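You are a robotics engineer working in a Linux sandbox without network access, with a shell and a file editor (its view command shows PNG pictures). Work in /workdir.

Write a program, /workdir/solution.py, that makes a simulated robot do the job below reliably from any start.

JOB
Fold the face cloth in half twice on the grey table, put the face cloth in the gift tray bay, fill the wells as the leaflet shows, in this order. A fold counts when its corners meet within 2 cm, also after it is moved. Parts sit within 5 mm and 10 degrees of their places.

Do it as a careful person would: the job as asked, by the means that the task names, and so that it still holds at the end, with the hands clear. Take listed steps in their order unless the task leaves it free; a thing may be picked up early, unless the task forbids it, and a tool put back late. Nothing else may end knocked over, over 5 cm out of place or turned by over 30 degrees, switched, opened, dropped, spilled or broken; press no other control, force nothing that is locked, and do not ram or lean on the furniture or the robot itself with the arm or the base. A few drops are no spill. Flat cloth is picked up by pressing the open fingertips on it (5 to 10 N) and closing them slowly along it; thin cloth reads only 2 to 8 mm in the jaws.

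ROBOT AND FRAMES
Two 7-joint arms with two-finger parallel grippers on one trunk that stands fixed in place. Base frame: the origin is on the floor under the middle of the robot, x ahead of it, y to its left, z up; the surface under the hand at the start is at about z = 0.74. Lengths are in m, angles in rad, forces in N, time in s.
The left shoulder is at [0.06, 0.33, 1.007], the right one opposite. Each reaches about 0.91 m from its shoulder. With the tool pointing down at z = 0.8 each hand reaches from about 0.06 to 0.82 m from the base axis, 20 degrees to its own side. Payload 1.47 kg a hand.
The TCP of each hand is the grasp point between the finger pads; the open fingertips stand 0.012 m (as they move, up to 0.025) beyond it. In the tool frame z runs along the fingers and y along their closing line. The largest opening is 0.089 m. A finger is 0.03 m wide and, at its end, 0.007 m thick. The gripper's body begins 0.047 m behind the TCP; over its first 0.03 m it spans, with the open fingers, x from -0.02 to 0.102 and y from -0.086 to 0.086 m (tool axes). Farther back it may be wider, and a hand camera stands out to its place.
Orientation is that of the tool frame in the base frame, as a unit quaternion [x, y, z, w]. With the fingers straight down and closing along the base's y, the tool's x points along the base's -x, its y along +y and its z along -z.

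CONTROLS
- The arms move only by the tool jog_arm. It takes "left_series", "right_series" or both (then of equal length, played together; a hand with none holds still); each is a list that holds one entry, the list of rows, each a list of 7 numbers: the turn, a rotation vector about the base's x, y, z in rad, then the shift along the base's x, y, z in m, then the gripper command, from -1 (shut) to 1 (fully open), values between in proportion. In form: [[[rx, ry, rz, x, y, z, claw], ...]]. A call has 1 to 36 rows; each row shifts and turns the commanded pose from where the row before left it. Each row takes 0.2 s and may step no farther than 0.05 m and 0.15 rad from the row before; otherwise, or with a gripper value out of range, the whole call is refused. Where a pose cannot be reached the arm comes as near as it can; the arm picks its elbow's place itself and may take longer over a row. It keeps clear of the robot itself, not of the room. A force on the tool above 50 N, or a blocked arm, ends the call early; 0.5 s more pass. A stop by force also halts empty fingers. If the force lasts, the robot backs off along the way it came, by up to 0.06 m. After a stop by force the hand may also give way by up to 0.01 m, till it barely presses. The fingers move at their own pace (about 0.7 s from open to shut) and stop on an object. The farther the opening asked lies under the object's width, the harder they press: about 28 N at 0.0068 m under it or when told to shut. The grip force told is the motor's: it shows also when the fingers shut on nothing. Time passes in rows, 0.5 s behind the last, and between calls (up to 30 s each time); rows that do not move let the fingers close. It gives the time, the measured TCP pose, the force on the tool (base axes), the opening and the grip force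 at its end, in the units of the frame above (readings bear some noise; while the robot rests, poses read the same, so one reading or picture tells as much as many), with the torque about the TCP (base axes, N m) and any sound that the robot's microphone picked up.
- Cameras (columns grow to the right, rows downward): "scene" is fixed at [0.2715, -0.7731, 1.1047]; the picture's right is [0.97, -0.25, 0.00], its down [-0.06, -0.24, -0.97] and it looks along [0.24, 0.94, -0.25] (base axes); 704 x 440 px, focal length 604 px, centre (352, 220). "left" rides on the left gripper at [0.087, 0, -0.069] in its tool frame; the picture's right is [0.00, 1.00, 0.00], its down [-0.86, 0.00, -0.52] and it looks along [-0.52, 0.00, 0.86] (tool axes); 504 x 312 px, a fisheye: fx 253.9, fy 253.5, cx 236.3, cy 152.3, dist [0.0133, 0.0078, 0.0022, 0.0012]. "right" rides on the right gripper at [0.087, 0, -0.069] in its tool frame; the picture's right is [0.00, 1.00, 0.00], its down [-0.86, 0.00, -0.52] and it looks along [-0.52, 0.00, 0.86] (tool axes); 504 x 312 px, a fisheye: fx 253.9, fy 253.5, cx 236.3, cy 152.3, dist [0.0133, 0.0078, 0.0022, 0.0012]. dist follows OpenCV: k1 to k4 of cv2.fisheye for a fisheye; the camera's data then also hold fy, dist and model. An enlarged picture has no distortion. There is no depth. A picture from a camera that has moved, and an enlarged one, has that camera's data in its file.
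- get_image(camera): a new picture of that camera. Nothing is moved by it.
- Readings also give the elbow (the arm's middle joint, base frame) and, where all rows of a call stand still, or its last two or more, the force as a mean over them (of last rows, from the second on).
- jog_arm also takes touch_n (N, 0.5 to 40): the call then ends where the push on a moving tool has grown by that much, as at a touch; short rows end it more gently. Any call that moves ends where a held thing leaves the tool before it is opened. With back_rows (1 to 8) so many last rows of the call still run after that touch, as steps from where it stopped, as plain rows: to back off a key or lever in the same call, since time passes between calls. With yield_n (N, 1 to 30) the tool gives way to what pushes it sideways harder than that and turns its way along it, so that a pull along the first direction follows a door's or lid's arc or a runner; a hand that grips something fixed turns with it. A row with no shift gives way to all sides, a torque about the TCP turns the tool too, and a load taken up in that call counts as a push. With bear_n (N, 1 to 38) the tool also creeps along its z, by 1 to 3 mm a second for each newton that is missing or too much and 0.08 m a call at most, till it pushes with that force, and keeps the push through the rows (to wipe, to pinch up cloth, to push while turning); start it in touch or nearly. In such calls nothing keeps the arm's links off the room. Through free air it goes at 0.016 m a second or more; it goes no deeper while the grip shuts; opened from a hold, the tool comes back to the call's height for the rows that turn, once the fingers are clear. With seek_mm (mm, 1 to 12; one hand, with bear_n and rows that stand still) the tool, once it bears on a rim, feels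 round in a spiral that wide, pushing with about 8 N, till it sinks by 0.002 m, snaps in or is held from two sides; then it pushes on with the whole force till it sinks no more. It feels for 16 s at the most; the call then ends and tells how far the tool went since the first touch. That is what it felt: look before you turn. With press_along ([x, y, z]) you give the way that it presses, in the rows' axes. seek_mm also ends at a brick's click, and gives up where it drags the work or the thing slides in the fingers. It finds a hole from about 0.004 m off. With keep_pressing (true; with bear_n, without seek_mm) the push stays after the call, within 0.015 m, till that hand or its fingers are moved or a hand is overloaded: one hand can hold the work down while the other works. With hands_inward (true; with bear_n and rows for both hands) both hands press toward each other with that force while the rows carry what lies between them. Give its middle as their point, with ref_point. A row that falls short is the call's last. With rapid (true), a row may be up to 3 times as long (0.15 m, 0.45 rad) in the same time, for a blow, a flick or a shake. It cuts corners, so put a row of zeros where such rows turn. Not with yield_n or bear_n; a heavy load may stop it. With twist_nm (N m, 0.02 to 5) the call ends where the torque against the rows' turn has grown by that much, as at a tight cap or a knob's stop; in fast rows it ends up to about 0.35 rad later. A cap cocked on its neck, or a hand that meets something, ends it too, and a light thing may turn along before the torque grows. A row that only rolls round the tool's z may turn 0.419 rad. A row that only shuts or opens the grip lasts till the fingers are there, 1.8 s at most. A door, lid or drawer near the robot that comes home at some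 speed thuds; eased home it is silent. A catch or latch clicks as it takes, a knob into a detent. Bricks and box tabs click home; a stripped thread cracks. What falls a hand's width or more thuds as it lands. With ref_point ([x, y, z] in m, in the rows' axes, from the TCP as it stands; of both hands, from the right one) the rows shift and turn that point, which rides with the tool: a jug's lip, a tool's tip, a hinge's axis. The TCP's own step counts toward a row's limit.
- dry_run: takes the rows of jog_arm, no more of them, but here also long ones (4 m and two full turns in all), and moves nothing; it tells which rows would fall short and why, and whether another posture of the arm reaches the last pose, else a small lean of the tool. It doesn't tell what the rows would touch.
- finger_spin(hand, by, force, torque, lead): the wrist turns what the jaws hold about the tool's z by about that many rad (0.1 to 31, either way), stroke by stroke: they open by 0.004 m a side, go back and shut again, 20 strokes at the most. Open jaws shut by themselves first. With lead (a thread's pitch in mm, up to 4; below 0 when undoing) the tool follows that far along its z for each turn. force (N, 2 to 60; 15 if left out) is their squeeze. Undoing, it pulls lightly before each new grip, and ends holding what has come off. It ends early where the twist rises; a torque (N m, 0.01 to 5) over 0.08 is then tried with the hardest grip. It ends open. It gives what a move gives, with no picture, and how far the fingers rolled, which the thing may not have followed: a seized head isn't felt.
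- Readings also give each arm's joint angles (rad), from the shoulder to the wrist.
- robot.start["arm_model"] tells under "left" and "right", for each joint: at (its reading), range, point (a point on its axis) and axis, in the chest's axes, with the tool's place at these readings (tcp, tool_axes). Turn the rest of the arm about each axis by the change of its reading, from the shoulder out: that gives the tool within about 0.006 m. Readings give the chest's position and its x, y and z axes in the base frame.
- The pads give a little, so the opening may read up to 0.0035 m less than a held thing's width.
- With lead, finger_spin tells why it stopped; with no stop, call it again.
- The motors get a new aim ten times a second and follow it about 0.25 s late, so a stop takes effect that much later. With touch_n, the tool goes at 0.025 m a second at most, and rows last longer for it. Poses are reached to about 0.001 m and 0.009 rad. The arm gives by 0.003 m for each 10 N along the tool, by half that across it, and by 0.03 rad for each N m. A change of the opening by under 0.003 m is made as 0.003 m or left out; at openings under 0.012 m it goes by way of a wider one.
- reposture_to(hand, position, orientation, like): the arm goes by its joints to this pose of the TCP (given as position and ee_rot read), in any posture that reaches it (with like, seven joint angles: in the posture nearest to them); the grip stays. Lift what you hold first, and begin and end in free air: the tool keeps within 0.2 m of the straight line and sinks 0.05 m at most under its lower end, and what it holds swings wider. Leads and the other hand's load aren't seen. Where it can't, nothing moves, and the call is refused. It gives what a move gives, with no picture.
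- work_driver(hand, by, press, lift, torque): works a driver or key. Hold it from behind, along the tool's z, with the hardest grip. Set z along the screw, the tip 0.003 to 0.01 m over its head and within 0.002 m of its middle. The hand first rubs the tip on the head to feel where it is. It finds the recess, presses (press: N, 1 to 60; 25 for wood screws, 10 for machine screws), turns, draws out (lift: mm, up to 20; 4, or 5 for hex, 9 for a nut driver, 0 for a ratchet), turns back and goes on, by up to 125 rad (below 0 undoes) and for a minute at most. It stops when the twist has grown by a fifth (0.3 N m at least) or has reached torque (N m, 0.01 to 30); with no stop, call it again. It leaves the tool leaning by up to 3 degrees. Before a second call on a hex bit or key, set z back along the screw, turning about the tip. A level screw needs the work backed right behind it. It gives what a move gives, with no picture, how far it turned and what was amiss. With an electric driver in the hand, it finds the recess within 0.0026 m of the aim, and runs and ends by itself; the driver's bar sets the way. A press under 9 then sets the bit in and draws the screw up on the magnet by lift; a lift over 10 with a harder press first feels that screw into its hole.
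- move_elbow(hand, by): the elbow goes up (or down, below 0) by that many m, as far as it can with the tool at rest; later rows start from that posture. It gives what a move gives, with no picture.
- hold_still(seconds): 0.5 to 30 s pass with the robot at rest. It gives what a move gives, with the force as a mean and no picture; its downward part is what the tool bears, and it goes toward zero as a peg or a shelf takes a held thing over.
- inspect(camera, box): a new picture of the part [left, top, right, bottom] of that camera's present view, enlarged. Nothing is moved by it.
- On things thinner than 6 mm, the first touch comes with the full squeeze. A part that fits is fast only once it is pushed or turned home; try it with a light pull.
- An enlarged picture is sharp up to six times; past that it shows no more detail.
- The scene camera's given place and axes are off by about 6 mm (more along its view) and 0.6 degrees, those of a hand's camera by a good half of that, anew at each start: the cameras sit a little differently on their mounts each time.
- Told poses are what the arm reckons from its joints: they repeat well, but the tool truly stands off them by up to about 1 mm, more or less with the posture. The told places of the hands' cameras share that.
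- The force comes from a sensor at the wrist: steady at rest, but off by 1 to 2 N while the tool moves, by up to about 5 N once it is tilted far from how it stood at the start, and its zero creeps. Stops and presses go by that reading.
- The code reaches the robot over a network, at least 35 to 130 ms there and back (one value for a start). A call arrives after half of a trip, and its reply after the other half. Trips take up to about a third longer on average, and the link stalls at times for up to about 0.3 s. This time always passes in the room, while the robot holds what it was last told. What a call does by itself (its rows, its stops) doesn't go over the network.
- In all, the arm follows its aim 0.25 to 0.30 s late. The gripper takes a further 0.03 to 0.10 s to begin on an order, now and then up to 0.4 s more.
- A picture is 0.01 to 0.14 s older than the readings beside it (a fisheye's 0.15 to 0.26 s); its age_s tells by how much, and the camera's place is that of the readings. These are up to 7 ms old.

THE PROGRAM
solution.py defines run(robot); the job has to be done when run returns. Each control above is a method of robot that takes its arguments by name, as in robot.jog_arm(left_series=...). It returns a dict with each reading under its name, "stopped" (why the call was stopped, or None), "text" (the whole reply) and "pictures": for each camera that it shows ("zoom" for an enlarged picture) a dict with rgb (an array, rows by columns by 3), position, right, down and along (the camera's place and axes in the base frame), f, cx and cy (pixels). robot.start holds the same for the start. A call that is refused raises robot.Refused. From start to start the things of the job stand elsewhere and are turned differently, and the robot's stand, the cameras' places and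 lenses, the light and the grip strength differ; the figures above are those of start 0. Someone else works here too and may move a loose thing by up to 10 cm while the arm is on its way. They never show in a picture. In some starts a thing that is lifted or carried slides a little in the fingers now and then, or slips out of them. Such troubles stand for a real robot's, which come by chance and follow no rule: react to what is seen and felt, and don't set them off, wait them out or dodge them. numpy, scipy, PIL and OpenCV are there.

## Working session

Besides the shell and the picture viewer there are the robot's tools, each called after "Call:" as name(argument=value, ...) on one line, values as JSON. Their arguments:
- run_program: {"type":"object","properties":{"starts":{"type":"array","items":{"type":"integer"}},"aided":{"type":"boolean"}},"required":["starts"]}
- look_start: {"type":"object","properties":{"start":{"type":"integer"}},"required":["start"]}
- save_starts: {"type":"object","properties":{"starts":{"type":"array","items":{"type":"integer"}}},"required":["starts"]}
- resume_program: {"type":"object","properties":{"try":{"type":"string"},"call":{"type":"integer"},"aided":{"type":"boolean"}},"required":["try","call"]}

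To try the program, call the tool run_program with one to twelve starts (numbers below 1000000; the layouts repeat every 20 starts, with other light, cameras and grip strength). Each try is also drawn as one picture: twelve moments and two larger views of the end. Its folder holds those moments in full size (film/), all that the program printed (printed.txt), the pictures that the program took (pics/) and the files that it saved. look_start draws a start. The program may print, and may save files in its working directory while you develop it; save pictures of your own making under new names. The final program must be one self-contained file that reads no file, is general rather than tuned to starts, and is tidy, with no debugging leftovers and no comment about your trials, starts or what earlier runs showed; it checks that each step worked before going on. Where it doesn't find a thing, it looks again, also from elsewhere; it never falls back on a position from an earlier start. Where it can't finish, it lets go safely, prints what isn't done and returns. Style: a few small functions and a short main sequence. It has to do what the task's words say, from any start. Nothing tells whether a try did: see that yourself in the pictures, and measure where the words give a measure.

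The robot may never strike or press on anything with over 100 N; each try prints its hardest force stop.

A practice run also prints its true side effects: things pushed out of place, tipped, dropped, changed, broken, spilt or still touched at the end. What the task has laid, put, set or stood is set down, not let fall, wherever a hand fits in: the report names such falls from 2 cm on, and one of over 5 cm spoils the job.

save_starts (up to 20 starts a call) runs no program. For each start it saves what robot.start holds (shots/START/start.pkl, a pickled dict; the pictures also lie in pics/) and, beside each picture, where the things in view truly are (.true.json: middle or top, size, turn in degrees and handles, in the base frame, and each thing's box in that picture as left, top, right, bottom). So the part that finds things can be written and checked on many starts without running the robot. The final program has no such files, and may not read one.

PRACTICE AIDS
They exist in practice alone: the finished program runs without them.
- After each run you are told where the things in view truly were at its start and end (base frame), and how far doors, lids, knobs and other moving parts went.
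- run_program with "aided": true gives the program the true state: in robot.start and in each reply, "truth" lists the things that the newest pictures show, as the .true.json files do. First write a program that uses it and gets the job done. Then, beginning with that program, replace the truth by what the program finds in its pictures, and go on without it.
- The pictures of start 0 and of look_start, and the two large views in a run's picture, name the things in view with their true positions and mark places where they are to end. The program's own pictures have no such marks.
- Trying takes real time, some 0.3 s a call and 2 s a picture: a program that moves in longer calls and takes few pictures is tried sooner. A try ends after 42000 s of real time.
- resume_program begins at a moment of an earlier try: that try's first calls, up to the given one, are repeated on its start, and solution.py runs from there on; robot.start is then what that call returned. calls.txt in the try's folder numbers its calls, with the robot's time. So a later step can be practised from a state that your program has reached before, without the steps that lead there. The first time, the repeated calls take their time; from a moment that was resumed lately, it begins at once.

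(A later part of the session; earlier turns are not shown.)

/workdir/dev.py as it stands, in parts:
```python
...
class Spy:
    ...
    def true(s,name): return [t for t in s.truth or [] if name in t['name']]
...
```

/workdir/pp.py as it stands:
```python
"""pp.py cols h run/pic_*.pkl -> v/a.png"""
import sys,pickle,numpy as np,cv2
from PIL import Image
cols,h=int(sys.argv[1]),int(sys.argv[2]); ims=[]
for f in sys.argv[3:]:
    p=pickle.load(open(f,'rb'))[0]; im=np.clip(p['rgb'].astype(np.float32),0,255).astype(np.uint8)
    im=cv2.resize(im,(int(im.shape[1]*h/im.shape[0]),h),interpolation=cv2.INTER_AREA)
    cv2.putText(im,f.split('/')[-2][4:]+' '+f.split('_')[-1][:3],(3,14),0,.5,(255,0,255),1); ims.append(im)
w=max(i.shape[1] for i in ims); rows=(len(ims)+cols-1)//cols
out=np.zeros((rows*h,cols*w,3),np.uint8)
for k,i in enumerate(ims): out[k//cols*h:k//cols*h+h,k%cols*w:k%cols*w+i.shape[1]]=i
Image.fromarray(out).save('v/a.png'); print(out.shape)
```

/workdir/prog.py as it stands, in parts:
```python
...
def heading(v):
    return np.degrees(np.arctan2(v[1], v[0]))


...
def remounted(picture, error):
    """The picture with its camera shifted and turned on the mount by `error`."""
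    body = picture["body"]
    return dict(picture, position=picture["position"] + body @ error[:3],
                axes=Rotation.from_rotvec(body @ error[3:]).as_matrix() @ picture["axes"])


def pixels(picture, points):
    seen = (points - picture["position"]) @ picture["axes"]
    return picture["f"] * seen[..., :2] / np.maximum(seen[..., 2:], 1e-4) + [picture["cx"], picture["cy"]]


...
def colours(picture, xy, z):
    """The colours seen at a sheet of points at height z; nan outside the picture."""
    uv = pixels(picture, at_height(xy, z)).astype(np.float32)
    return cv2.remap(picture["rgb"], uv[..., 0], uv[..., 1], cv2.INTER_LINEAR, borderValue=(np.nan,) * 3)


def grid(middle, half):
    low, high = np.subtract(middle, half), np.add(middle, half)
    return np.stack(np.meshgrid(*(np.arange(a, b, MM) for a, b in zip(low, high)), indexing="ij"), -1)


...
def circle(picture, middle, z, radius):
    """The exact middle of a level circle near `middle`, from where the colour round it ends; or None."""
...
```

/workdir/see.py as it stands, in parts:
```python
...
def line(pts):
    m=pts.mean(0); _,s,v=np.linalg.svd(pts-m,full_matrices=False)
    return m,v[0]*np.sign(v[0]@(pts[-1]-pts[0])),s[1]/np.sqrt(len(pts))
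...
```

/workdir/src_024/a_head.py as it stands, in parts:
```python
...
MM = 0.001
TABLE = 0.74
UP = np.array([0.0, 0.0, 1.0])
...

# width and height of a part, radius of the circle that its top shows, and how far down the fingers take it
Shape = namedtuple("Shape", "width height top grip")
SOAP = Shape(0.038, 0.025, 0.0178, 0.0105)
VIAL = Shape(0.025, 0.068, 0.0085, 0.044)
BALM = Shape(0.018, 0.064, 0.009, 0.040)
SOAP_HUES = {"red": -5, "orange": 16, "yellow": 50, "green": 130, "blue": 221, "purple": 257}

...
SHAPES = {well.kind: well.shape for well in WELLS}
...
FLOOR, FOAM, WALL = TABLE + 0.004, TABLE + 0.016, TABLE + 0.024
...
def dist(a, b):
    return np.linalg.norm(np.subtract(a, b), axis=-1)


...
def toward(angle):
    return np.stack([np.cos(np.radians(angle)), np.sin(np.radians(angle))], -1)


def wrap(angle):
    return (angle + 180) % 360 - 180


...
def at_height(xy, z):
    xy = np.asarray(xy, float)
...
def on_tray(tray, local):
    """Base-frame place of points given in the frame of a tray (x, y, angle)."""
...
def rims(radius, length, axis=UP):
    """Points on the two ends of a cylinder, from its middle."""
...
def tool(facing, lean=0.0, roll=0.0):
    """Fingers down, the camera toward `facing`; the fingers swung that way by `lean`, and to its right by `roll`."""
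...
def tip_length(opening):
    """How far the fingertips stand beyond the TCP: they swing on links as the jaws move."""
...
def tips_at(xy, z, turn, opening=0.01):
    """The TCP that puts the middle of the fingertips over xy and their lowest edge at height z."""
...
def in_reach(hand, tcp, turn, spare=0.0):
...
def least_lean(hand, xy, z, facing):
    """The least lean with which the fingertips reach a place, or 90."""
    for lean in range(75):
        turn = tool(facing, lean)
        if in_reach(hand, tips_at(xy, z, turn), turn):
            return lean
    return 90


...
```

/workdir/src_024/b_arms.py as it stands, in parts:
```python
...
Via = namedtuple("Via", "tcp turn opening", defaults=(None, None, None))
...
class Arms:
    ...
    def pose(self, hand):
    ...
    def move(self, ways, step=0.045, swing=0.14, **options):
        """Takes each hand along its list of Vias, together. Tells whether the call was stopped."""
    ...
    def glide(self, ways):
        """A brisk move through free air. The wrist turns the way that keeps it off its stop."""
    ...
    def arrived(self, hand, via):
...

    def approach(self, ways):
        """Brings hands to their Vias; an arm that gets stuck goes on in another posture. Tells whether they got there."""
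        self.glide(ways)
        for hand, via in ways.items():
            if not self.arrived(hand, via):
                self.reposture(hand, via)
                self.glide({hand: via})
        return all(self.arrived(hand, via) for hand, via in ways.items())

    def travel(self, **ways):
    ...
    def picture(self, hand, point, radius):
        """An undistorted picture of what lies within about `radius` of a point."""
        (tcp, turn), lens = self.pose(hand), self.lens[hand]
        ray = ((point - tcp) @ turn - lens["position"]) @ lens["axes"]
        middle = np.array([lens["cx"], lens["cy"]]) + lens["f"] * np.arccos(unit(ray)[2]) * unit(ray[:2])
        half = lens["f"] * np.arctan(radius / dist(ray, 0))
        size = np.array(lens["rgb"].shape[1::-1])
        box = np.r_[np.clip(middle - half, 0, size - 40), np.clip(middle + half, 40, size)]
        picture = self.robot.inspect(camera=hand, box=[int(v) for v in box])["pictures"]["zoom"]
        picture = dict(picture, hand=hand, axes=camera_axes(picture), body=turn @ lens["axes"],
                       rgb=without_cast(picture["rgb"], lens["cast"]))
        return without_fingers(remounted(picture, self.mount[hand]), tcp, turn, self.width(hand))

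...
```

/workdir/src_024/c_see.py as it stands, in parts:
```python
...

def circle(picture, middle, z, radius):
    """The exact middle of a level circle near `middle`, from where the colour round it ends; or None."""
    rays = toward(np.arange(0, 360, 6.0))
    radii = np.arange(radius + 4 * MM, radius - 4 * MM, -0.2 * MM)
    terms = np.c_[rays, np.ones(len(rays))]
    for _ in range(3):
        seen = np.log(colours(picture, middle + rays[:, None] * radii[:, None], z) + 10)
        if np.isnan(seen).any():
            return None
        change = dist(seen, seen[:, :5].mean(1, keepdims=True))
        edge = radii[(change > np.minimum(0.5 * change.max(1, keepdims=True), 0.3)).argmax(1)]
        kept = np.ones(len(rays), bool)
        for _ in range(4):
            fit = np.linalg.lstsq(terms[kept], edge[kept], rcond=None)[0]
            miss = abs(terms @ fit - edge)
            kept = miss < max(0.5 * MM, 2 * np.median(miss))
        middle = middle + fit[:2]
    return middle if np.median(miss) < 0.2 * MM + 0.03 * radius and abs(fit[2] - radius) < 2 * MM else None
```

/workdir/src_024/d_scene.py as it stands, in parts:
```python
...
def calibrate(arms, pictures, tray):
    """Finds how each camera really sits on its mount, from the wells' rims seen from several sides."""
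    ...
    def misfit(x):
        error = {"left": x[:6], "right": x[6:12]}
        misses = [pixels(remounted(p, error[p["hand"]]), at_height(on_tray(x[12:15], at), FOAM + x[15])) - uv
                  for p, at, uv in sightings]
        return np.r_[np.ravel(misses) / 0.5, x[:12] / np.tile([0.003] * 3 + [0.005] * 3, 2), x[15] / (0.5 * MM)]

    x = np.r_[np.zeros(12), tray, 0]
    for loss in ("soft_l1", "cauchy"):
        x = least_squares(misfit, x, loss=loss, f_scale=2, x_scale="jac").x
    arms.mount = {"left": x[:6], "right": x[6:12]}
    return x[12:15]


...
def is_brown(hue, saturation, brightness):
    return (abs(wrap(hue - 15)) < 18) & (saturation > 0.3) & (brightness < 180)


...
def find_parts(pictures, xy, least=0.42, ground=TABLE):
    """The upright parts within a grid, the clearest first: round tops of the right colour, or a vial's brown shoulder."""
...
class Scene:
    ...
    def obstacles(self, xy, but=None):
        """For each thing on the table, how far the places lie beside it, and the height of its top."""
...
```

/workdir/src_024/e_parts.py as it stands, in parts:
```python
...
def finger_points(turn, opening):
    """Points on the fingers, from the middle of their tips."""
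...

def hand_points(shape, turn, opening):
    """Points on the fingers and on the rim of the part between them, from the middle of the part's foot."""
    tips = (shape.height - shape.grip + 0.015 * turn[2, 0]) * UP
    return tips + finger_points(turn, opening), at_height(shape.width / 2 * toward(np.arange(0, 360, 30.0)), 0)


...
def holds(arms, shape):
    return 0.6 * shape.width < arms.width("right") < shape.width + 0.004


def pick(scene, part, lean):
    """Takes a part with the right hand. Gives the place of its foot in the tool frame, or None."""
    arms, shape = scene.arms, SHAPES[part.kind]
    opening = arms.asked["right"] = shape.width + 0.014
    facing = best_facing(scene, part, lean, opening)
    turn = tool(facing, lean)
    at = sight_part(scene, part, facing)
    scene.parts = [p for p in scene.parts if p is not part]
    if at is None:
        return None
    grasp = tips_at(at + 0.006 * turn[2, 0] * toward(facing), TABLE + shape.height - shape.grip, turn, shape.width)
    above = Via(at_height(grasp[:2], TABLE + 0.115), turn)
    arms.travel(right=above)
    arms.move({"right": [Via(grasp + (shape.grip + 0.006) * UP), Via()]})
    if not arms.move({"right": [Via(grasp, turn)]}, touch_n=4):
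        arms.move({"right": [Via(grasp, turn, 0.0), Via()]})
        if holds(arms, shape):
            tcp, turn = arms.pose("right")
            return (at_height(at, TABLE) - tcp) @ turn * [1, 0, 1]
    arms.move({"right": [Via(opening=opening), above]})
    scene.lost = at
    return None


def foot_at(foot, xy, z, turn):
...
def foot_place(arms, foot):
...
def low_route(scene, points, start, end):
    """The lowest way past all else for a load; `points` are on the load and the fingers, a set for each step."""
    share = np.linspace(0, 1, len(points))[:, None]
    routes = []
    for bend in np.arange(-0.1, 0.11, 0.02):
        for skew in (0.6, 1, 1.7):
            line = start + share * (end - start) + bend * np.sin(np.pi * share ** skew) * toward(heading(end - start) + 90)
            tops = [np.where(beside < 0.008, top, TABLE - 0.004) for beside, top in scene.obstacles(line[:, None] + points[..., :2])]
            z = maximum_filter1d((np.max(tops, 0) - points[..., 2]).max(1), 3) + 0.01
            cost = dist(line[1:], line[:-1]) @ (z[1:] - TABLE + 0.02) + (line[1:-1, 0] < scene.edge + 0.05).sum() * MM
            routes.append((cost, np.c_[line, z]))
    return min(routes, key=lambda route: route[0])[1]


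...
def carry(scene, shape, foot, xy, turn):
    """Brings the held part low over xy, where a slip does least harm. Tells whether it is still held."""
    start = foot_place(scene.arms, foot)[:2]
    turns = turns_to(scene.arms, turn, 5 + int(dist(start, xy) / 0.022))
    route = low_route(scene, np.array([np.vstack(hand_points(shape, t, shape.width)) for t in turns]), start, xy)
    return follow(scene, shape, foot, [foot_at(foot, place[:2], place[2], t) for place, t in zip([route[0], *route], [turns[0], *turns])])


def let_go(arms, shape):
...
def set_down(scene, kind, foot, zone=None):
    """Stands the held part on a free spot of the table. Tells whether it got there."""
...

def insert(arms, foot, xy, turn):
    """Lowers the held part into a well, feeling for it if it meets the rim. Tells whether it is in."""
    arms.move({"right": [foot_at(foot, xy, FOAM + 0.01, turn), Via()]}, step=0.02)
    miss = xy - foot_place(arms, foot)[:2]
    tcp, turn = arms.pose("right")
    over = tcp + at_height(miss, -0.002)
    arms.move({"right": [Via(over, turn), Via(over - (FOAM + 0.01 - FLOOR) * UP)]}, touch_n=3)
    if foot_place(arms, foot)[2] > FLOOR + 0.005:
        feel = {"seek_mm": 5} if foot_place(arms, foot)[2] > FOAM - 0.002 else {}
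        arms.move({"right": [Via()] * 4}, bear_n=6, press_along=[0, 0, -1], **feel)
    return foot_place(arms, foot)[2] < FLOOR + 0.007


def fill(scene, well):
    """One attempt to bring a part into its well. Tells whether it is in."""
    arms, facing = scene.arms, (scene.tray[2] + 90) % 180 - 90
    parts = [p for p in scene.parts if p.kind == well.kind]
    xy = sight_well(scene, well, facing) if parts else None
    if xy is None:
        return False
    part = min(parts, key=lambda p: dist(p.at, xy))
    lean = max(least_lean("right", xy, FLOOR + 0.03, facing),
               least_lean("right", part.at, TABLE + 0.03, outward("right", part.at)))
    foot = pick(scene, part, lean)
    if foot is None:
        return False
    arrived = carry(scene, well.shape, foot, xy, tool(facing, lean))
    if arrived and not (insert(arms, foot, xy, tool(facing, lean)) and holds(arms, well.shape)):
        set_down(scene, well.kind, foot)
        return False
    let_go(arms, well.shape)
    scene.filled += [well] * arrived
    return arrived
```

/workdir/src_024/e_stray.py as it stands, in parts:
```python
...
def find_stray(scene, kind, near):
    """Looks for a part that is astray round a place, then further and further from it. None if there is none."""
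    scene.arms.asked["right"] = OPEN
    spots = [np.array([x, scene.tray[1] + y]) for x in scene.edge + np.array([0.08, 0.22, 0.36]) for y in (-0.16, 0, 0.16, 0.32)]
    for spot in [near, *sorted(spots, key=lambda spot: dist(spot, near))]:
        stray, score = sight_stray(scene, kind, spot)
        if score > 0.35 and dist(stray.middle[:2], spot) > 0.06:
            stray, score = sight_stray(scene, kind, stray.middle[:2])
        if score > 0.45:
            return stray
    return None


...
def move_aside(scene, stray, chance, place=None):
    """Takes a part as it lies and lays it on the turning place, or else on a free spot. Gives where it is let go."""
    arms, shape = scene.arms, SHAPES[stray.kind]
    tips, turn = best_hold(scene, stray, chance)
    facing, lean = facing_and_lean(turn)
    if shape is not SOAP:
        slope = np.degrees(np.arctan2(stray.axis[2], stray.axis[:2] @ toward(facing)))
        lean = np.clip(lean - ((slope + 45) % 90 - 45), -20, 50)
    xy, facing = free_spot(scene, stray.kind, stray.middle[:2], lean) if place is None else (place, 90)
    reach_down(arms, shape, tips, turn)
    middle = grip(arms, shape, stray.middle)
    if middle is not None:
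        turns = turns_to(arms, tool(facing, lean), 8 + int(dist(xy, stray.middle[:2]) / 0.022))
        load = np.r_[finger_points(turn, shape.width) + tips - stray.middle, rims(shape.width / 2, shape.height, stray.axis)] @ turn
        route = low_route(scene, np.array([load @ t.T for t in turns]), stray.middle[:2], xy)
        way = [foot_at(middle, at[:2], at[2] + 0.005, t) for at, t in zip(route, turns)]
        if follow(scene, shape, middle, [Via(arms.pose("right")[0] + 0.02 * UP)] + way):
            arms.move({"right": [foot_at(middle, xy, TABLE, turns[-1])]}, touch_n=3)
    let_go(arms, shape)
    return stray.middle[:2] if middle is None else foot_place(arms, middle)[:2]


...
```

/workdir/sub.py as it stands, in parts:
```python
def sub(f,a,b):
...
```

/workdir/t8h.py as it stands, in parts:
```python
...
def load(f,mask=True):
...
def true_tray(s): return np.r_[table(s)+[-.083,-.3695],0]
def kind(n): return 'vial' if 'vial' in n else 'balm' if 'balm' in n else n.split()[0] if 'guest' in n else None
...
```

View /workdir/v/a.png

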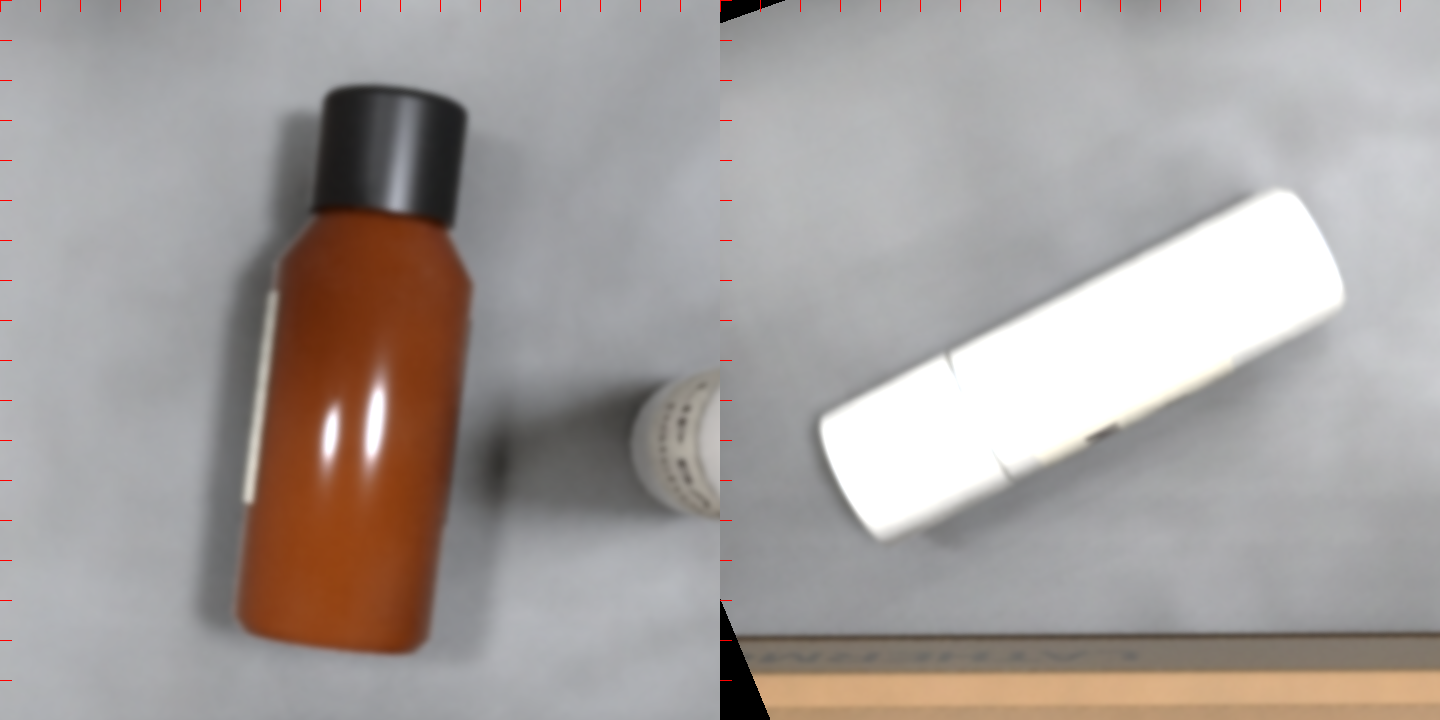

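```bash
cd /workdir; cat sub.py; cat > ed1.py <<'E'
from sub import sub
sub('a_head.py','''# width and height of a part, radius of the circle that its top shows, and how far down the fingers take it
Shape = namedtuple("Shape", "width height top grip")
SOAP = Shape(0.038, 0.025, 0.0178, 0.0105)
VIAL = Shape(0.025, 0.068, 0.0085, 0.044)
BALM = Shape(0.018, 0.064, 0.009, 0.040)
''','''Shape = namedtuple("Shape", "width height top")  # top: the radius of the circle that its top shows
SOAP, VIAL, BALM = Shape(0.038, 0.025, 0.0178), Shape(0.025, 0.068, 0.0085), Shape(0.018, 0.064, 0.009)
''')
sub('b_arms.py','''    def approach(self, ways):
        """Brings hands to their Vias; an arm that gets stuck goes on in another posture. Tells whether they got there."""
        self.glide(ways)
        for hand, via in ways.items():
            if not self.arrived(hand, via):
''','''    def wound_up(self, hand):
        """Whether the shoulder is about to run into its stop as the arm reaches out."""
        swivel, lift = self.now[hand + "_joint angles"][:2]
        return lift < 0 and abs(swivel) > 2.6

    def approach(self, ways):
        """Brings hands to their Vias; an arm that gets stuck goes on in another posture. Tells whether they got there."""
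        self.glide(ways)
        for hand, via in ways.items():
            if self.wound_up(hand) or not self.arrived(hand, via):
''')
sub('b_arms.py','''        """An undistorted picture of what lies within about `radius` of a point."""
''','''        """An undistorted picture of what lies within about `radius` of a point, taken once the arm is at rest."""
        self.now = self.robot.hold_still(seconds=0.5)
''')
sub('d_scene.py','''        misses = [pixels(remounted(p, error[p["hand"]]), at_height(on_tray(x[12:15], at), FOAM + x[15])) - uv
                  for p, at, uv in sightings]
        return np.r_[np.ravel(misses) / 0.5, x[:12] / np.tile([0.003] * 3 + [0.005] * 3, 2), x[15] / (0.5 * MM)]

    x = np.r_[np.zeros(12), tray, 0]
    for loss in ("soft_l1", "cauchy"):
        x = least_squares(misfit, x, loss=loss, f_scale=2, x_scale="jac").x
    arms.mount = {"left": x[:6], "right": x[6:12]}
    return x[12:15]
''','''        misses = [pixels(remounted(p, error[p["hand"]]), at_height(on_tray(x[12:], at), FOAM)) - uv for p, at, uv in sightings]
        return np.r_[2 * np.arcsinh(np.ravel(misses)), x[:12] / np.tile([0.003] * 2 + [0.005] * 4, 2)]

    x = least_squares(misfit, np.r_[np.zeros(12), tray], x_scale="jac").x
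    arms.mount = {"left": x[:6], "right": x[6:12]}
    return x[12:]
''')
sub('d_scene.py','''    return (abs(wrap(hue - 15)) < 18) & (saturation > 0.3) & (brightness < 180)''',
'''    """The vials' brown, which is redder than the tray's card."""
    return (abs(wrap(hue - 11)) < 13) & (saturation > 0.28) & (brightness < 180)''')
sub('e_parts.py','''def hand_points(shape, turn, opening):
    """Points on the fingers and on the rim of the part between them, from the middle of the part's foot."""
    tips = (shape.height - shape.grip + 0.015 * turn[2, 0]) * UP
    return tips + finger_points(turn, opening), at_height(shape.width / 2 * toward(np.arange(0, 360, 30.0)), 0)
''','''def grip_height(shape, turn):
    """How high above its foot the fingertips take a part: by its top, and so that they will clear the foam."""
    return max(shape.height - 0.0135, FOAM - FLOOR + 0.0025 + 0.015 * turn[2, 0])


def load_points(shape, turn):
    """Points on the fingers and on the rim of their part as low as it can slide in them, from the middle of its foot."""
    tips = grip_height(shape, turn)
    return np.r_[tips * UP + finger_points(turn, shape.width), rims(shape.width / 2, 0)[:12] + (tips - shape.height) * UP]
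''')
sub('e_parts.py','''        turn = tool(facing, lean)
        room = scene.room(at_height(part.at, TABLE) + hand_points(SHAPES[part.kind], turn, opening)[0], part)
        reached = in_reach("right", tips_at(part.at, TABLE + SHAPES[part.kind].height, turn), turn)
''','''        turn, shape = tool(facing, lean), SHAPES[part.kind]
        room = scene.room(at_height(part.at, TABLE + grip_height(shape, turn)) + finger_points(turn, opening), part)
        reached = in_reach("right", tips_at(part.at, TABLE + shape.height + 0.01, turn), turn)
''')
sub('e_parts.py','return 0.6 * shape.width <','return 0.55 * shape.width <')
sub('e_parts.py','''    grasp = tips_at(at + 0.006 * turn[2, 0] * toward(facing), TABLE + shape.height - shape.grip, turn, shape.width)
    above = Via(at_height(grasp[:2], TABLE + 0.115), turn)
    arms.travel(right=above)
    arms.move({"right": [Via(grasp + (shape.grip + 0.006) * UP), Via()]})
''','''    tips = at_height(at + 0.006 * turn[2, 0] * toward(facing), TABLE + grip_height(shape, turn))
    grasp = tips - turn[:, 2] * tip_length(shape.width)
    above = Via(at_height(grasp[:2], TABLE + 0.125), turn)
    arms.travel(right=above)
    arms.move({"right": [Via(grasp + 0.024 * UP), Via()]})
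''')
sub('e_parts.py','''            tops = [np.where(beside < 0.008, top, TABLE - 0.004) for beside, top in scene.obstacles(line[:, None] + points[..., :2])]
            z = maximum_filter1d((np.max(tops, 0) - points[..., 2]).max(1), 3) + 0.01
''','''            tops = [np.where(beside < 0.008, top, TABLE) for beside, top in scene.obstacles(line[:, None] + points[..., :2])]
            z = maximum_filter1d((np.max(tops, 0) - points[..., 2]).max(1), 3) + 0.003
''')
sub('e_parts.py','''np.array([np.vstack(hand_points(shape, t, shape.width)) for t in turns])''','''np.array([load_points(shape, t) for t in turns])''')
sub('e_parts.py','''def insert(arms, foot, xy, turn):
    """Lowers the held part into a well, feeling for it if it meets the rim. Tells whether it is in."""
    arms.move({"right": [foot_at(foot, xy, FOAM + 0.01, turn), Via()]}, step=0.02)
    miss = xy - foot_place(arms, foot)[:2]
    tcp, turn = arms.pose("right")
    over = tcp + at_height(miss, -0.002)
    arms.move({"right": [Via(over, turn), Via(over - (FOAM + 0.01 - FLOOR) * UP)]}, touch_n=3)
    if foot_place(arms, foot)[2] > FLOOR + 0.005:
        feel = {"seek_mm": 5} if foot_place(arms, foot)[2] > FOAM - 0.002 else {}
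        arms.move({"right": [Via()] * 4}, bear_n=6, press_along=[0, 0, -1], **feel)
    return foot_place(arms, foot)[2] < FLOOR + 0.007
''','''def lower(arms, foot, xy, turn):
    """Lowers the held part over a place on the tray till it rests. Gives the height of its foot."""
    over = foot_at(foot, xy, FOAM + 0.016, turn)
    arms.move({"right": [Via(at_height(arms.pose("right")[0][:2], over.tcp[2])), over, Via()]}, step=0.02)
    tcp, turn = arms.pose("right")
    over = tcp + at_height(xy - foot_place(arms, foot)[:2], -0.002)
    arms.move({"right": [Via(over, turn), Via(over - (FOAM + 0.016 - FLOOR) * UP)]}, touch_n=3)
    if foot_place(arms, foot)[2] > FLOOR + 0.004:
        arms.move({"right": [Via()] * 4}, bear_n=5, press_along=[0, 0, -1])
    return foot_place(arms, foot)[2]


def insert(arms, shape, foot, xy, turn):
    """Tries the held part on a well's middle and round it, till it sinks below where it meets the rim. Tells whether it is in."""
    rim = FOAM
    for shift in (0, *0.003 * toward(np.array([0, 180, 60, 240, 120, 300])), 0):
        height = lower(arms, foot, xy + shift, turn)
        rim = max(rim, height)
        if height < rim - 0.007 or not holds(arms, shape):
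            return holds(arms, shape)
    return False
''')
sub('e_parts.py','''    if arrived and not (insert(arms, foot, xy, tool(facing, lean)) and holds(arms, well.shape)):
        set_down(scene, well.kind, foot)
        return False
    let_go(arms, well.shape)
    scene.filled += [well] * arrived
    return arrived
''','''    inside = arrived and insert(arms, well.shape, foot, xy, tool(facing, lean))
    if arrived and not inside and holds(arms, well.shape):
        set_down(scene, well.kind, foot)
    else:
        let_go(arms, well.shape)
    scene.filled += [well] * inside
    return inside
''')
sub('e_stray.py','''        if score > 0.45:
            return stray''','''        if score > (0.53 if SHAPES[kind] is SOAP else 0.45):
            return stray''')
sub('e_stray.py','at[2] + 0.005, t) for at','at[2] + 0.012, t) for at')
E
python ed1.py; sh build.sh; grep -n "\.grip\|hand_points" prog.py
cat > t30.py <<'E'
"""find_parts on triples of pictures against the truth"""
from t8h import *
import prog as P, types, collections
from multiprocessing import Pool
def job(d):
    fs=sorted(glob.glob(d+'/pic_*.pkl')); s=int(d.split('start')[-1]); tray=true_tray(s); out=[]; cnt=collections.Counter()
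    L=[load(f,False) for f in fs[:9]]; arms=types.SimpleNamespace(); P.calibrate(arms,[l[0] for l in L[1:]],tray)
    sets=[('survey',[P.remounted(L[i][0],arms.mount[L[i][0]['hand']]) for i in (1,2,3,7,8)],[x for i in (1,2,3,7,8) for x in L[i][1]],P.grid(tray[:2]+[-.13,.17],(.2,.38)),(P.TABLE,))]
    i=9; rest=[]
    if s in (145,105): fs=[]
    while i+2<len(fs) and len(sets)<14:
        T=[load(f,False) for f in fs[i:i+3]]; pts=np.array([t[0]['point'] for t in T]); dd=[P.dist(t[0]['position'],t[0]['point']) for t in T]
        if np.ptp(pts,axis=0).max()<1e-6 and abs(dd[0]-.28)<.03:
            if len(sets)%2 or s in (141,147): sets.append(('round'+fs[i][-7:-4],[t[0] for t in T],[x for t in T for x in t[1]],P.grid(pts[0,:2],.11),(P.TABLE,P.FOAM)))
            else: sets.append(None)
            i+=3
        elif all(abs(x-.4)<.03 for x in dd):
            sets.append(('over'+fs[i][-7:-4],[t[0] for t in T],[x for t in T for x in t[1]],P.grid(tray[:2]+[-.13,.17],(.2,.38)),(P.TABLE,))); i+=3
        else: i+=1
    for st in sets:
      if st is None: continue
      name,ps,truth,xy,grounds=st
      for g in grounds:
        found=P.find_parts(ps,xy,ground=g)
        for p in found:
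            if name[0]=='r' and P.SHAPES[p.kind] is P.SOAP: continue
            ok=any(kind(x['name'])==p.kind and P.dist(x['centre'][:2],p.at)<.012 and x['tilt']<20 for x in truth)
            cnt['ok' if ok else 'false']+=1
            if not ok: out.append('%s FALSE %s %s g%d'%(name,p.kind,p.at.round(3),(g-.74)*1000))
        if g==P.TABLE:
          seen=set()
          for x in truth:
            k=kind(x['name'])
            if k and x['tilt']<3 and x['foot_top_z'][0]<.7415 and (name[0]!='r' or (P.dist(x['centre'][:2],xy.mean((0,1)))<.07 and k in('vial','balm'))) and not any(p.kind==k and P.dist(x['centre'][:2],p.at)<.012 for p in found) and str(x['centre']) not in seen:
                seen.add(str(x['centre'])); out.append('%s MISS %s %s'%(name,k,x['centre'][:2])); cnt['miss']+=1
    return d[5:],dict(cnt),out
if __name__=='__main__':
    with Pool(2) as pool:
        for d,c,o in pool.imap(job,sorted(sum([glob.glob('runs/%s_start*'%r) for r in sys.argv[1:]],[]))): print(d,c,'; '.join(o)[:600])
E
time python t30.py 023 024
```

```text
def sub(f,a,b):
    f='/workdir/src/'+f if '/' not in f else f
    s=open(f).read(); assert s.count(a)==1,(f,a,s.count(a)); open(f,'w').write(s.replace(a,b))
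023_start101 {'ok': 39, 'false': 15} over094 FALSE vial [ 0.47  -0.244] g0; over094 FALSE vial [ 0.568 -0.221] g0; over094 FALSE yellow [0.578 0.034] g0; over094 FALSE red [ 0.666 -0.132] g0; over094 FALSE blue [ 0.515 -0.139] g0; over094 FALSE purple [0.497 0.103] g0; over094 FALSE orange [ 0.484 -0.208] g0; over094 FALSE green [ 0.54  -0.044] g0; over094 FALSE balm [ 0.462 -0.183] g0; over094 FALSE balm [ 0.462 -0.071] g0; over094 FALSE balm [ 0.568 -0.127] g0; round100 FALSE vial [ 0.57  -0.222] g0; round100 FALSE vial [ 0.47  -0.244] g0; round100 FALSE balm [ 0.462 -0.183] g0; round100 FALSE balm [ 0.568 -0.127] g0
023_start103 {'ok': 46, 'false': 1, 'miss': 1} over060 FALSE orange [ 0.602 -0.07 ] g0; over209 MISS vial [0.523, -0.098]
023_start104 {'ok': 76, 'false': 1} over171 FALSE green [ 0.518 -0.232] g0
023_start105 {'ok': 11} 
023_start106 {'ok': 29, 'miss': 17, 'false': 1} over035 MISS orange [0.54, 0.046]; over035 MISS purple [0.586, -0.137]; over035 MISS blue [0.459, -0.03]; over035 MISS green [0.557, -0.02]; over035 MISS vial [0.53, -0.085]; over035 MISS vial [0.457, -0.141]; over035 MISS balm [0.511, -0.165]; over035 MISS balm [0.462, 0.083]; over080 FALSE red [0.567 0.144] g0; over080 MISS orange [0.54, 0.046]; over080 MISS red [0.571, 0.127]; over080 MISS purple [0.586, -0.137]; over080 MISS blue [0.459, -0.03]; over080 MISS green [0.557, -0.02]; over080 MISS vial [0.53, -0.085]; over080 MISS vial [0.457, -0.141]; over080 MISS balm [0.511, -0.165]; over080
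023_start108 {'ok': 53, 'miss': 7, 'false': 1} over043 MISS balm [0.521, -0.229]; round049 FALSE vial [ 0.519 -0.053] g16; over111 MISS vial [0.405, 0.172]; over111 MISS balm [0.521, -0.229]; over132 MISS vial [0.405, 0.172]; over132 MISS balm [0.521, -0.229]; over153 MISS vial [0.405, 0.172]; over153 MISS balm [0.521, -0.229]
023_start109 {'ok': 13, 'miss': 9} over072 MISS yellow [0.485, 0.047]; over072 MISS orange [0.379, -0.011]; over072 MISS purple [0.48, -0.149]; over072 MISS blue [0.412, -0.16]; over072 MISS green [0.423, -0.085]; over072 MISS vial [0.351, -0.117]; over072 MISS balm [0.417, 0.054]; over072 MISS balm [0.472, 0.104]; over072 MISS balm [0.478, -0.075]
023_start110 {'ok': 76, 'false': 1} over191 FALSE purple [ 0.384 -0.21 ] g0
023_start111 {'ok': 43, 'miss': 1} over230 MISS balm [0.411, -0.175]
023_start114 {'ok': 80, 'miss': 7, 'false': 5} survey MISS balm [0.558, 0.166]; over023 MISS balm [0.558, 0.166]; over089 FALSE yellow [0.507 0.151] g0; over089 MISS balm [0.558, 0.166]; over108 FALSE yellow [0.507 0.15 ] g0; over108 MISS balm [0.558, 0.166]; over127 FALSE yellow [0.508 0.151] g0; over127 MISS balm [0.558, 0.166]; over146 FALSE yellow [0.507 0.151] g0; over146 MISS balm [0.558, 0.166]; over165 FALSE yellow [0.509 0.151] g0; over165 MISS balm [0.558, 0.166]
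023_start116 {'ok': 55, 'false': 4, 'miss': 1} over054 FALSE orange [0.396 0.045] g0; over130 FALSE orange [ 0.578 -0.031] g0; over130 MISS purple [0.56, -0.189]; over176 FALSE orange [ 0.578 -0.031] g0; over209 FALSE orange [ 0.578 -0.031] g0
023_start117 {'ok': 43, 'false': 1} over043 FALSE red [ 0.598 -0.003] g0
024_start106 {'ok': 15} 
024_start141 {'ok': 44, 'miss': 2} over177 MISS vial [0.582, -0.244]; over239 MISS vial [0.582, -0.244]
024_start144 {'ok': 45} 
024_start145 {'ok': 11} 
024_start147 {'ok': 21, 'miss': 5} over137 MISS purple [0.473, -0.158]; over137 MISS vial [0.48, -0.091]; over137 MISS vial [0.424, -0.199]; over137 MISS balm [0.37, -0.176]; over137 MISS balm [0.426, -0.063]
024_start150 {'ok': 15} 
024_start152 {'ok': 16} 
024_start155 {'ok': 25} 
024_start156 {'ok': 16} 
024_start158 {'ok': 16} 
024_start6 {'ok': 38} 
024_start9 {'ok': 26, 'miss': 3, 'false': 1} over166 MISS purple [0.48, -0.149]; over166 MISS green [0.423, -0.085]; over166 MISS balm [0.389, -0.033]; round174 FALSE vial [0.41  0.035] g16
real	1m21.804s
user	2m0.472s
sys	0m9.259s
```

```bash
cd /workdir; python pp.py 4 380 runs/024_start{141,144,145,106,147,9,150,152,155,156,158,6}/pic_023.pkl 2>/dev/null
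```

```text
(1140, 1520, 3)
```

View /workdir/v/a.png

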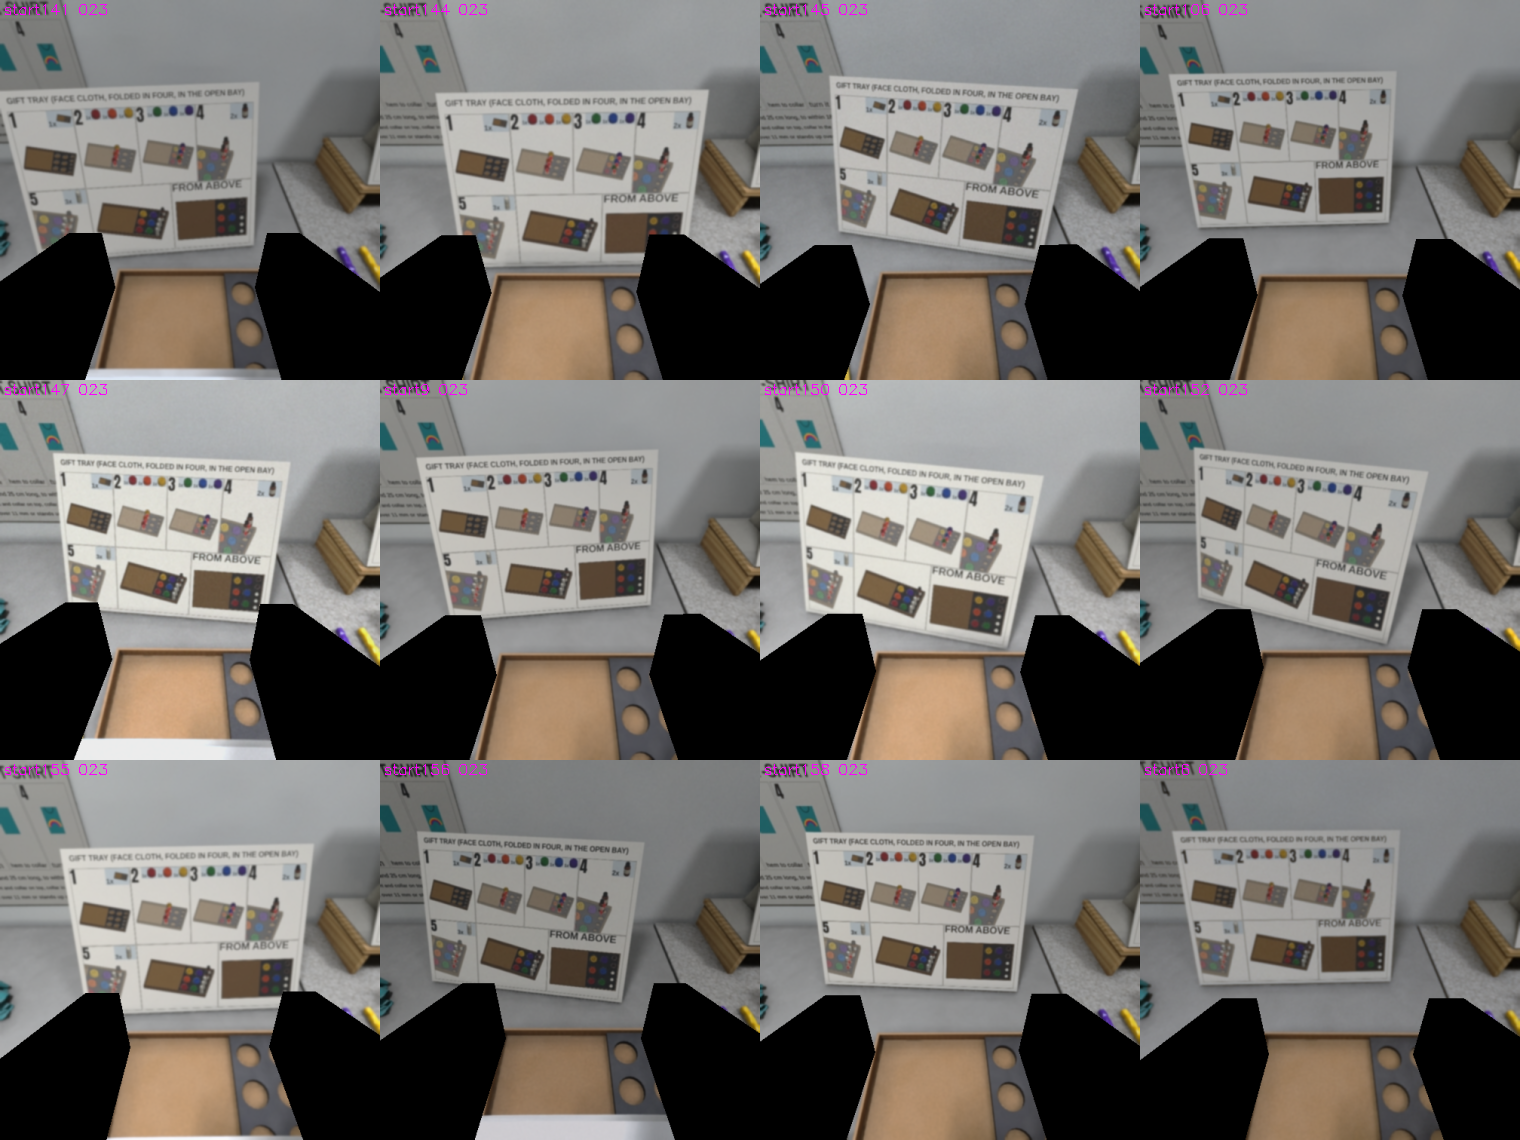

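```bash
cd /workdir; python - <<'E'
import json,glob
keys=set()
for f in glob.glob('shots/*/**/*.true.json',recursive=True):
    d=json.load(open(f)); d=d if isinstance(d,list) else d.get('things',d)
    for t in d: keys|={(t['name'],tuple(t))}
for k in sorted(keys): 
    if 'guest' not in k[0] or 'red' in k[0]: print(k)
from PIL import Image
im=Image.open('runs/024_start152/film.png'); print(im.size); w,h=im.size; im.crop((0,int(h*.58),w,h)).save('v/a.png')
E
```

```text
('bath oil vial', ('name', 'centre', 'size', 'yaw', 'tilt', 'foot_top_z', 'box'))
('face cloth', ('name', 'centre', 'corners', 'top_z', 'own_corners', 'lies_open', 'box'))
('gift tray', ('name', 'centre', 'size', 'yaw', 'tilt', 'foot_top_z', 'box'))
('gift tray bay', ('name', 'top', 'size', 'yaw'))
('grey table', ('name', 'top', 'size', 'yaw'))
('lip balm stick', ('name', 'centre', 'size', 'yaw', 'tilt', 'foot_top_z', 'box'))
('purple soap strip', ('name', 'centre', 'size', 'yaw', 'tilt', 'foot_top_z', 'box'))
('red guest soap', ('name', 'centre', 'size', 'yaw', 'tilt', 'foot_top_z', 'box'))
('yellow soap strip', ('name', 'centre', 'size', 'yaw', 'tilt', 'foot_top_z', 'box'))
(1280, 1000)
```

View /workdir/v/a.png

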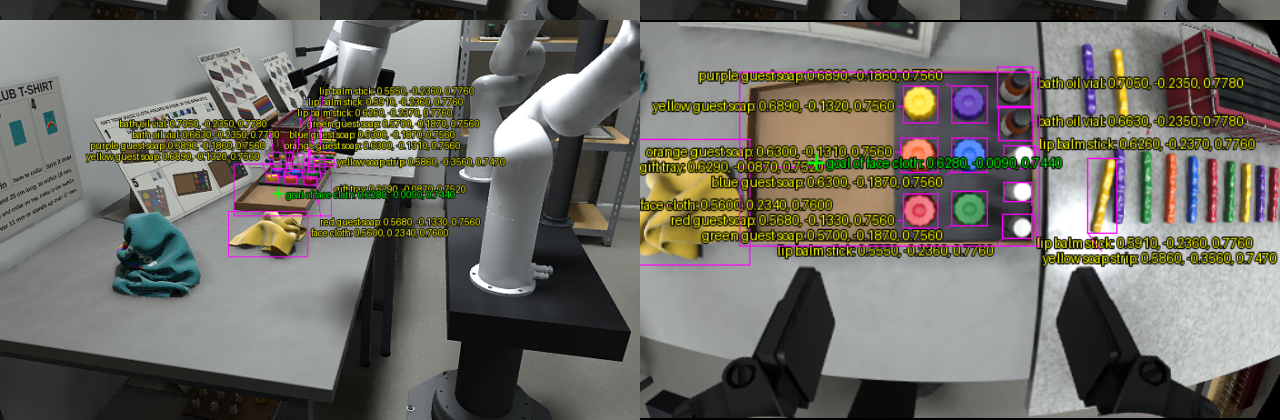

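```bash
cd /workdir; cat > t31.py <<'E'
from t8h import *
import prog as P
for s in (152,106,150,156,158):
    p,t,now=load(sorted(glob.glob('runs/024_start%d/pic_*.pkl'%s))[-1],False)
    print(s,[int(x['yaw']%30) for x in t if 'guest' in x['name']])
for d in sorted(glob.glob('runs/024_start*')):
  o=[]
  for f in sorted(glob.glob(d+'/pic_*.pkl'))[10:]:
    p,t,now=load(f,False); pt=p['point']
    if abs(pt[2]-.765)>1e-6 or abs(P.dist(p['position'],pt)-.2)>.02: continue
    c=[x for x in t if 'guest' in x['name'] and P.dist(x['centre'][:2],pt[:2])<.01]
    if not c: continue
    at=P.circle(p,pt[:2],.765,.0183)
    if at is None: o.append('None'); continue
    ang=np.arange(0,360,3.); ring=at+np.array([.0178,.0183,.0188])[:,None,None]*P.toward(ang)
    col=P.colours(p,ring,.760); sat=(1-col.min(2)/col.max(2)).mean(0)
    F=np.fft.rfft(sat-sat.mean()); n=5+np.argmax(abs(F[5:20])); ph=np.degrees(-np.angle(F[12]))/12
    o.append('%d:%d(%.2f)'%(n,(ph-c[0]['yaw'])%30,abs(F[12])/60))
  print(d[-8:],' '.join(o))
E
python t31.py
```

```text
152 [18, 5, 1, 24, 14, 14]
106 [27, 28, 6, 0, 15, 17]
150 [6, 26, 8, 14, 12, 25]
156 [4, 25, 9, 4, 19, 8]
158 [21, 22, 9, 3, 2, 5]
start106 12:0(0.10) 11:29(0.07) 12:29(0.12) 11:0(0.04) 11:28(0.02) 12:0(0.12)
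start141 12:0(0.11) 11:29(0.01) 11:0(0.04) 11:12(0.02) 11:0(0.02) 11:29(0.08) 11:29(0.04) 11:29(0.01) 12:0(0.09)
start144 12:29(0.10) 11:29(0.07) 11:29(0.10) 11:28(0.01) None 12:0(0.23) 12:0(0.15)
start145 13:0(0.08) 13:0(0.08) 12:0(0.11) 13:0(0.05) 13:29(0.08) None
start147 11:28(0.00) 11:0(0.04)
start150 12:29(0.12) 11:0(0.06) 11:0(0.08) 11:29(0.02) 11:16(0.01) None
start152 12:29(0.16) 11:29(0.04) 12:0(0.19) 11:0(0.02) 11:29(0.06) 12:0(0.11)
start155 11:28(0.04) 11:29(0.07) 12:29(0.13) 11:0(0.00) 12:0(0.21) 11:29(0.04)
start156 12:29(0.11) 11:29(0.07) 12:29(0.14) 12:29(0.11) 11:29(0.03) 12:0(0.08)
start158 11:29(0.08) 11:29(0.01) 11:29(0.10) None None 11:15(0.01)
4_start6 12:29(0.12) 12:29(0.10) 12:0(0.16) 12:29(0.20) 12:0(0.07) 11:29(0.02) 11:29(0.05) 11:0(0.04)
4_start9 6:22(0.02) 11:5(0.00) 12:29(0.15) 11:29(0.03) 11:25(0.00)
```

```bash
cd /workdir; cat > ed2.py <<'E'
from sub import sub
sub('c_see.py','''def circle(picture, middle, z, radius):
    """The exact middle of a level circle near `middle`, from where the colour round it ends; or None."""
    rays = toward(np.arange(0, 360, 6.0))
    radii = np.arange(radius + 4 * MM, radius - 4 * MM, -0.2 * MM)
    terms = np.c_[rays, np.ones(len(rays))]
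    for _ in range(3):
        seen = np.log(colours(picture, middle + rays[:, None] * radii[:, None], z) + 10)
        if np.isnan(seen).any():
            return None
        change = dist(seen, seen[:, :5].mean(1, keepdims=True))
        edge = radii[(change > np.minimum(0.5 * change.max(1, keepdims=True), 0.3)).argmax(1)]
        kept = np.ones(len(rays), bool)
''','''RAYS = np.arange(0, 360, 6.0)


def border(picture, middle, z, radius):
    """For each ray from a middle, the distance, near `radius`, at which the colour outside ends; or None."""
    radii = np.arange(radius + 4 * MM, radius - 4 * MM, -0.2 * MM)
    seen = np.log(colours(picture, middle + toward(RAYS)[:, None] * radii[:, None], z) + 10)
    if np.isnan(seen).any():
        return None
    change = dist(seen, seen[:, :5].mean(1, keepdims=True))
    return radii[(change > np.minimum(0.5 * change.max(1, keepdims=True), 0.3)).argmax(1)]


def circle(picture, middle, z, radius):
    """The exact middle of a level circle near `middle`, or None."""
    terms = np.c_[toward(RAYS), np.ones(len(RAYS))]
    for _ in range(3):
        edge, kept = border(picture, middle, z, radius), np.ones(len(RAYS), bool)
        if edge is None:
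            return None
''')
E
python ed2.py; sh build.sh; cat > t31.py <<'E'
from t8h import *
import prog as P
for d in sorted(glob.glob('runs/024_start*')+glob.glob('runs/023_start*')):
  o=[]
  for f in sorted(glob.glob(d+'/pic_*.pkl'))[10:]:
    p,t,now=load(f,False); pt=p['point']
    if abs(pt[2]-.765)>1e-6 or abs(P.dist(p['position'],pt)-.2)>.02: continue
    c=[x for x in t if 'guest' in x['name'] and P.dist(x['centre'][:2],pt[:2])<.01 and x['tilt']<3]
    if not c: continue
    at=P.circle(p,pt[:2],.765,.0183); fl=''
    if at is None: at=np.array(c[0]['centre'][:2]); fl='*'
    e=P.border(p,at,.765,.0183)
    if e is None: o.append('None'); continue
    e=np.clip(e-np.median(e),-.0007,.0007); w=e@P.toward(12*P.RAYS)/30
    o.append('%s%d(%.1f)%s'%(c[0]['name'][0],(P.heading(w)/12-c[0]['yaw']+15)%30-15,np.linalg.norm(w)*1000,fl))
  print(d[-8:],' '.join(o))
E
python t31.py
```

```text
start101 r0(0.3) o-3(0.2) o0(0.1) y0(0.2) g0(0.2) b0(0.1) p0(0.3) p0(0.2)
start103 r0(0.2) o1(0.1) o1(0.1) y0(0.2) y1(0.1) g0(0.3) b0(0.1) p0(0.1)
start104 r0(0.3) o0(0.2) y0(0.2) g0(0.2) b-1(0.1) b0(0.1) b0(0.1) p0(0.2)
start105 r0(0.3) o0(0.2) y0(0.3) g-1(0.1) r0(0.2) g0(0.1) b0(0.1)
start106 r0(0.2) o0(0.2) y0(0.2) y0(0.3) g1(0.1) b-1(0.1) p1(0.1)
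start108 r0(0.4) r0(0.3) o0(0.2) y0(0.3) g0(0.2) b0(0.1) p1(0.3) p-6(0.1)
start109 r0(0.3) o0(0.1) y0(0.2) g-1(0.1) b0(0.1) p0(0.1)
start110 r0(0.3) o0(0.2) y0(0.2) g0(0.1) b0(0.1) p0(0.1)
start111 r0(0.4) r0(0.2) o0(0.3) y0(0.2) y0(0.3) g0(0.2) b3(0.1) p0(0.3)
start114 r0(0.2) o0(0.2) y0(0.2) g0(0.1) g0(0.1) g0(0.1) g0(0.1) g1(0.1) b0(0.1) p0(0.1) p0(0.1)
start116 r0(0.1) o0(0.2) y0(0.2) g0(0.3) b-1(0.1) p0(0.3) p9(0.0)*
start117 r0(0.3) r-14(0.1)* o0(0.2) y0(0.2) g1(0.1) b0(0.2) p0(0.2) p-1(0.1)
start106 r0(0.2) o0(0.2) y0(0.2) g1(0.1) b0(0.1) p0(0.1)
start141 r0(0.3) r0(0.1) r0(0.2) o-2(0.2) o0(0.2) y0(0.2) g0(0.2) b0(0.1) p0(0.3)
start144 r0(0.3) o0(0.2) y0(0.3) g0(0.2) g-4(0.0)* b0(0.3) p1(0.2)
start145 r0(0.3) o0(0.2) y0(0.2) g0(0.1) b0(0.2) p-7(0.0)*
start147 o0(0.2) g0(0.2)
start150 r0(0.3) o0(0.2) y0(0.2) g0(0.2) b0(0.1) p0(0.1)*
start152 r0(0.3) o0(0.2) y0(0.3) g0(0.1) b0(0.1) p0(0.3)
start155 r0(0.2) o0(0.2) y0(0.3) g0(0.1) b0(0.2) p0(0.1)
start156 r0(0.3) o0(0.2) y0(0.2) g1(0.1) b0(0.1) p1(0.1)
start158 r0(0.3) o0(0.2) y0(0.3) g0(0.1)* b0(0.1)* p0(0.1)
4_start6 r0(0.3) o0(0.2) o0(0.3) y0(0.3) g1(0.1) b1(0.2) b0(0.1) p0(0.1)
4_start9 o1(0.2) y0(0.1) r0(0.3) p0(0.1) g-1(0.1)
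```

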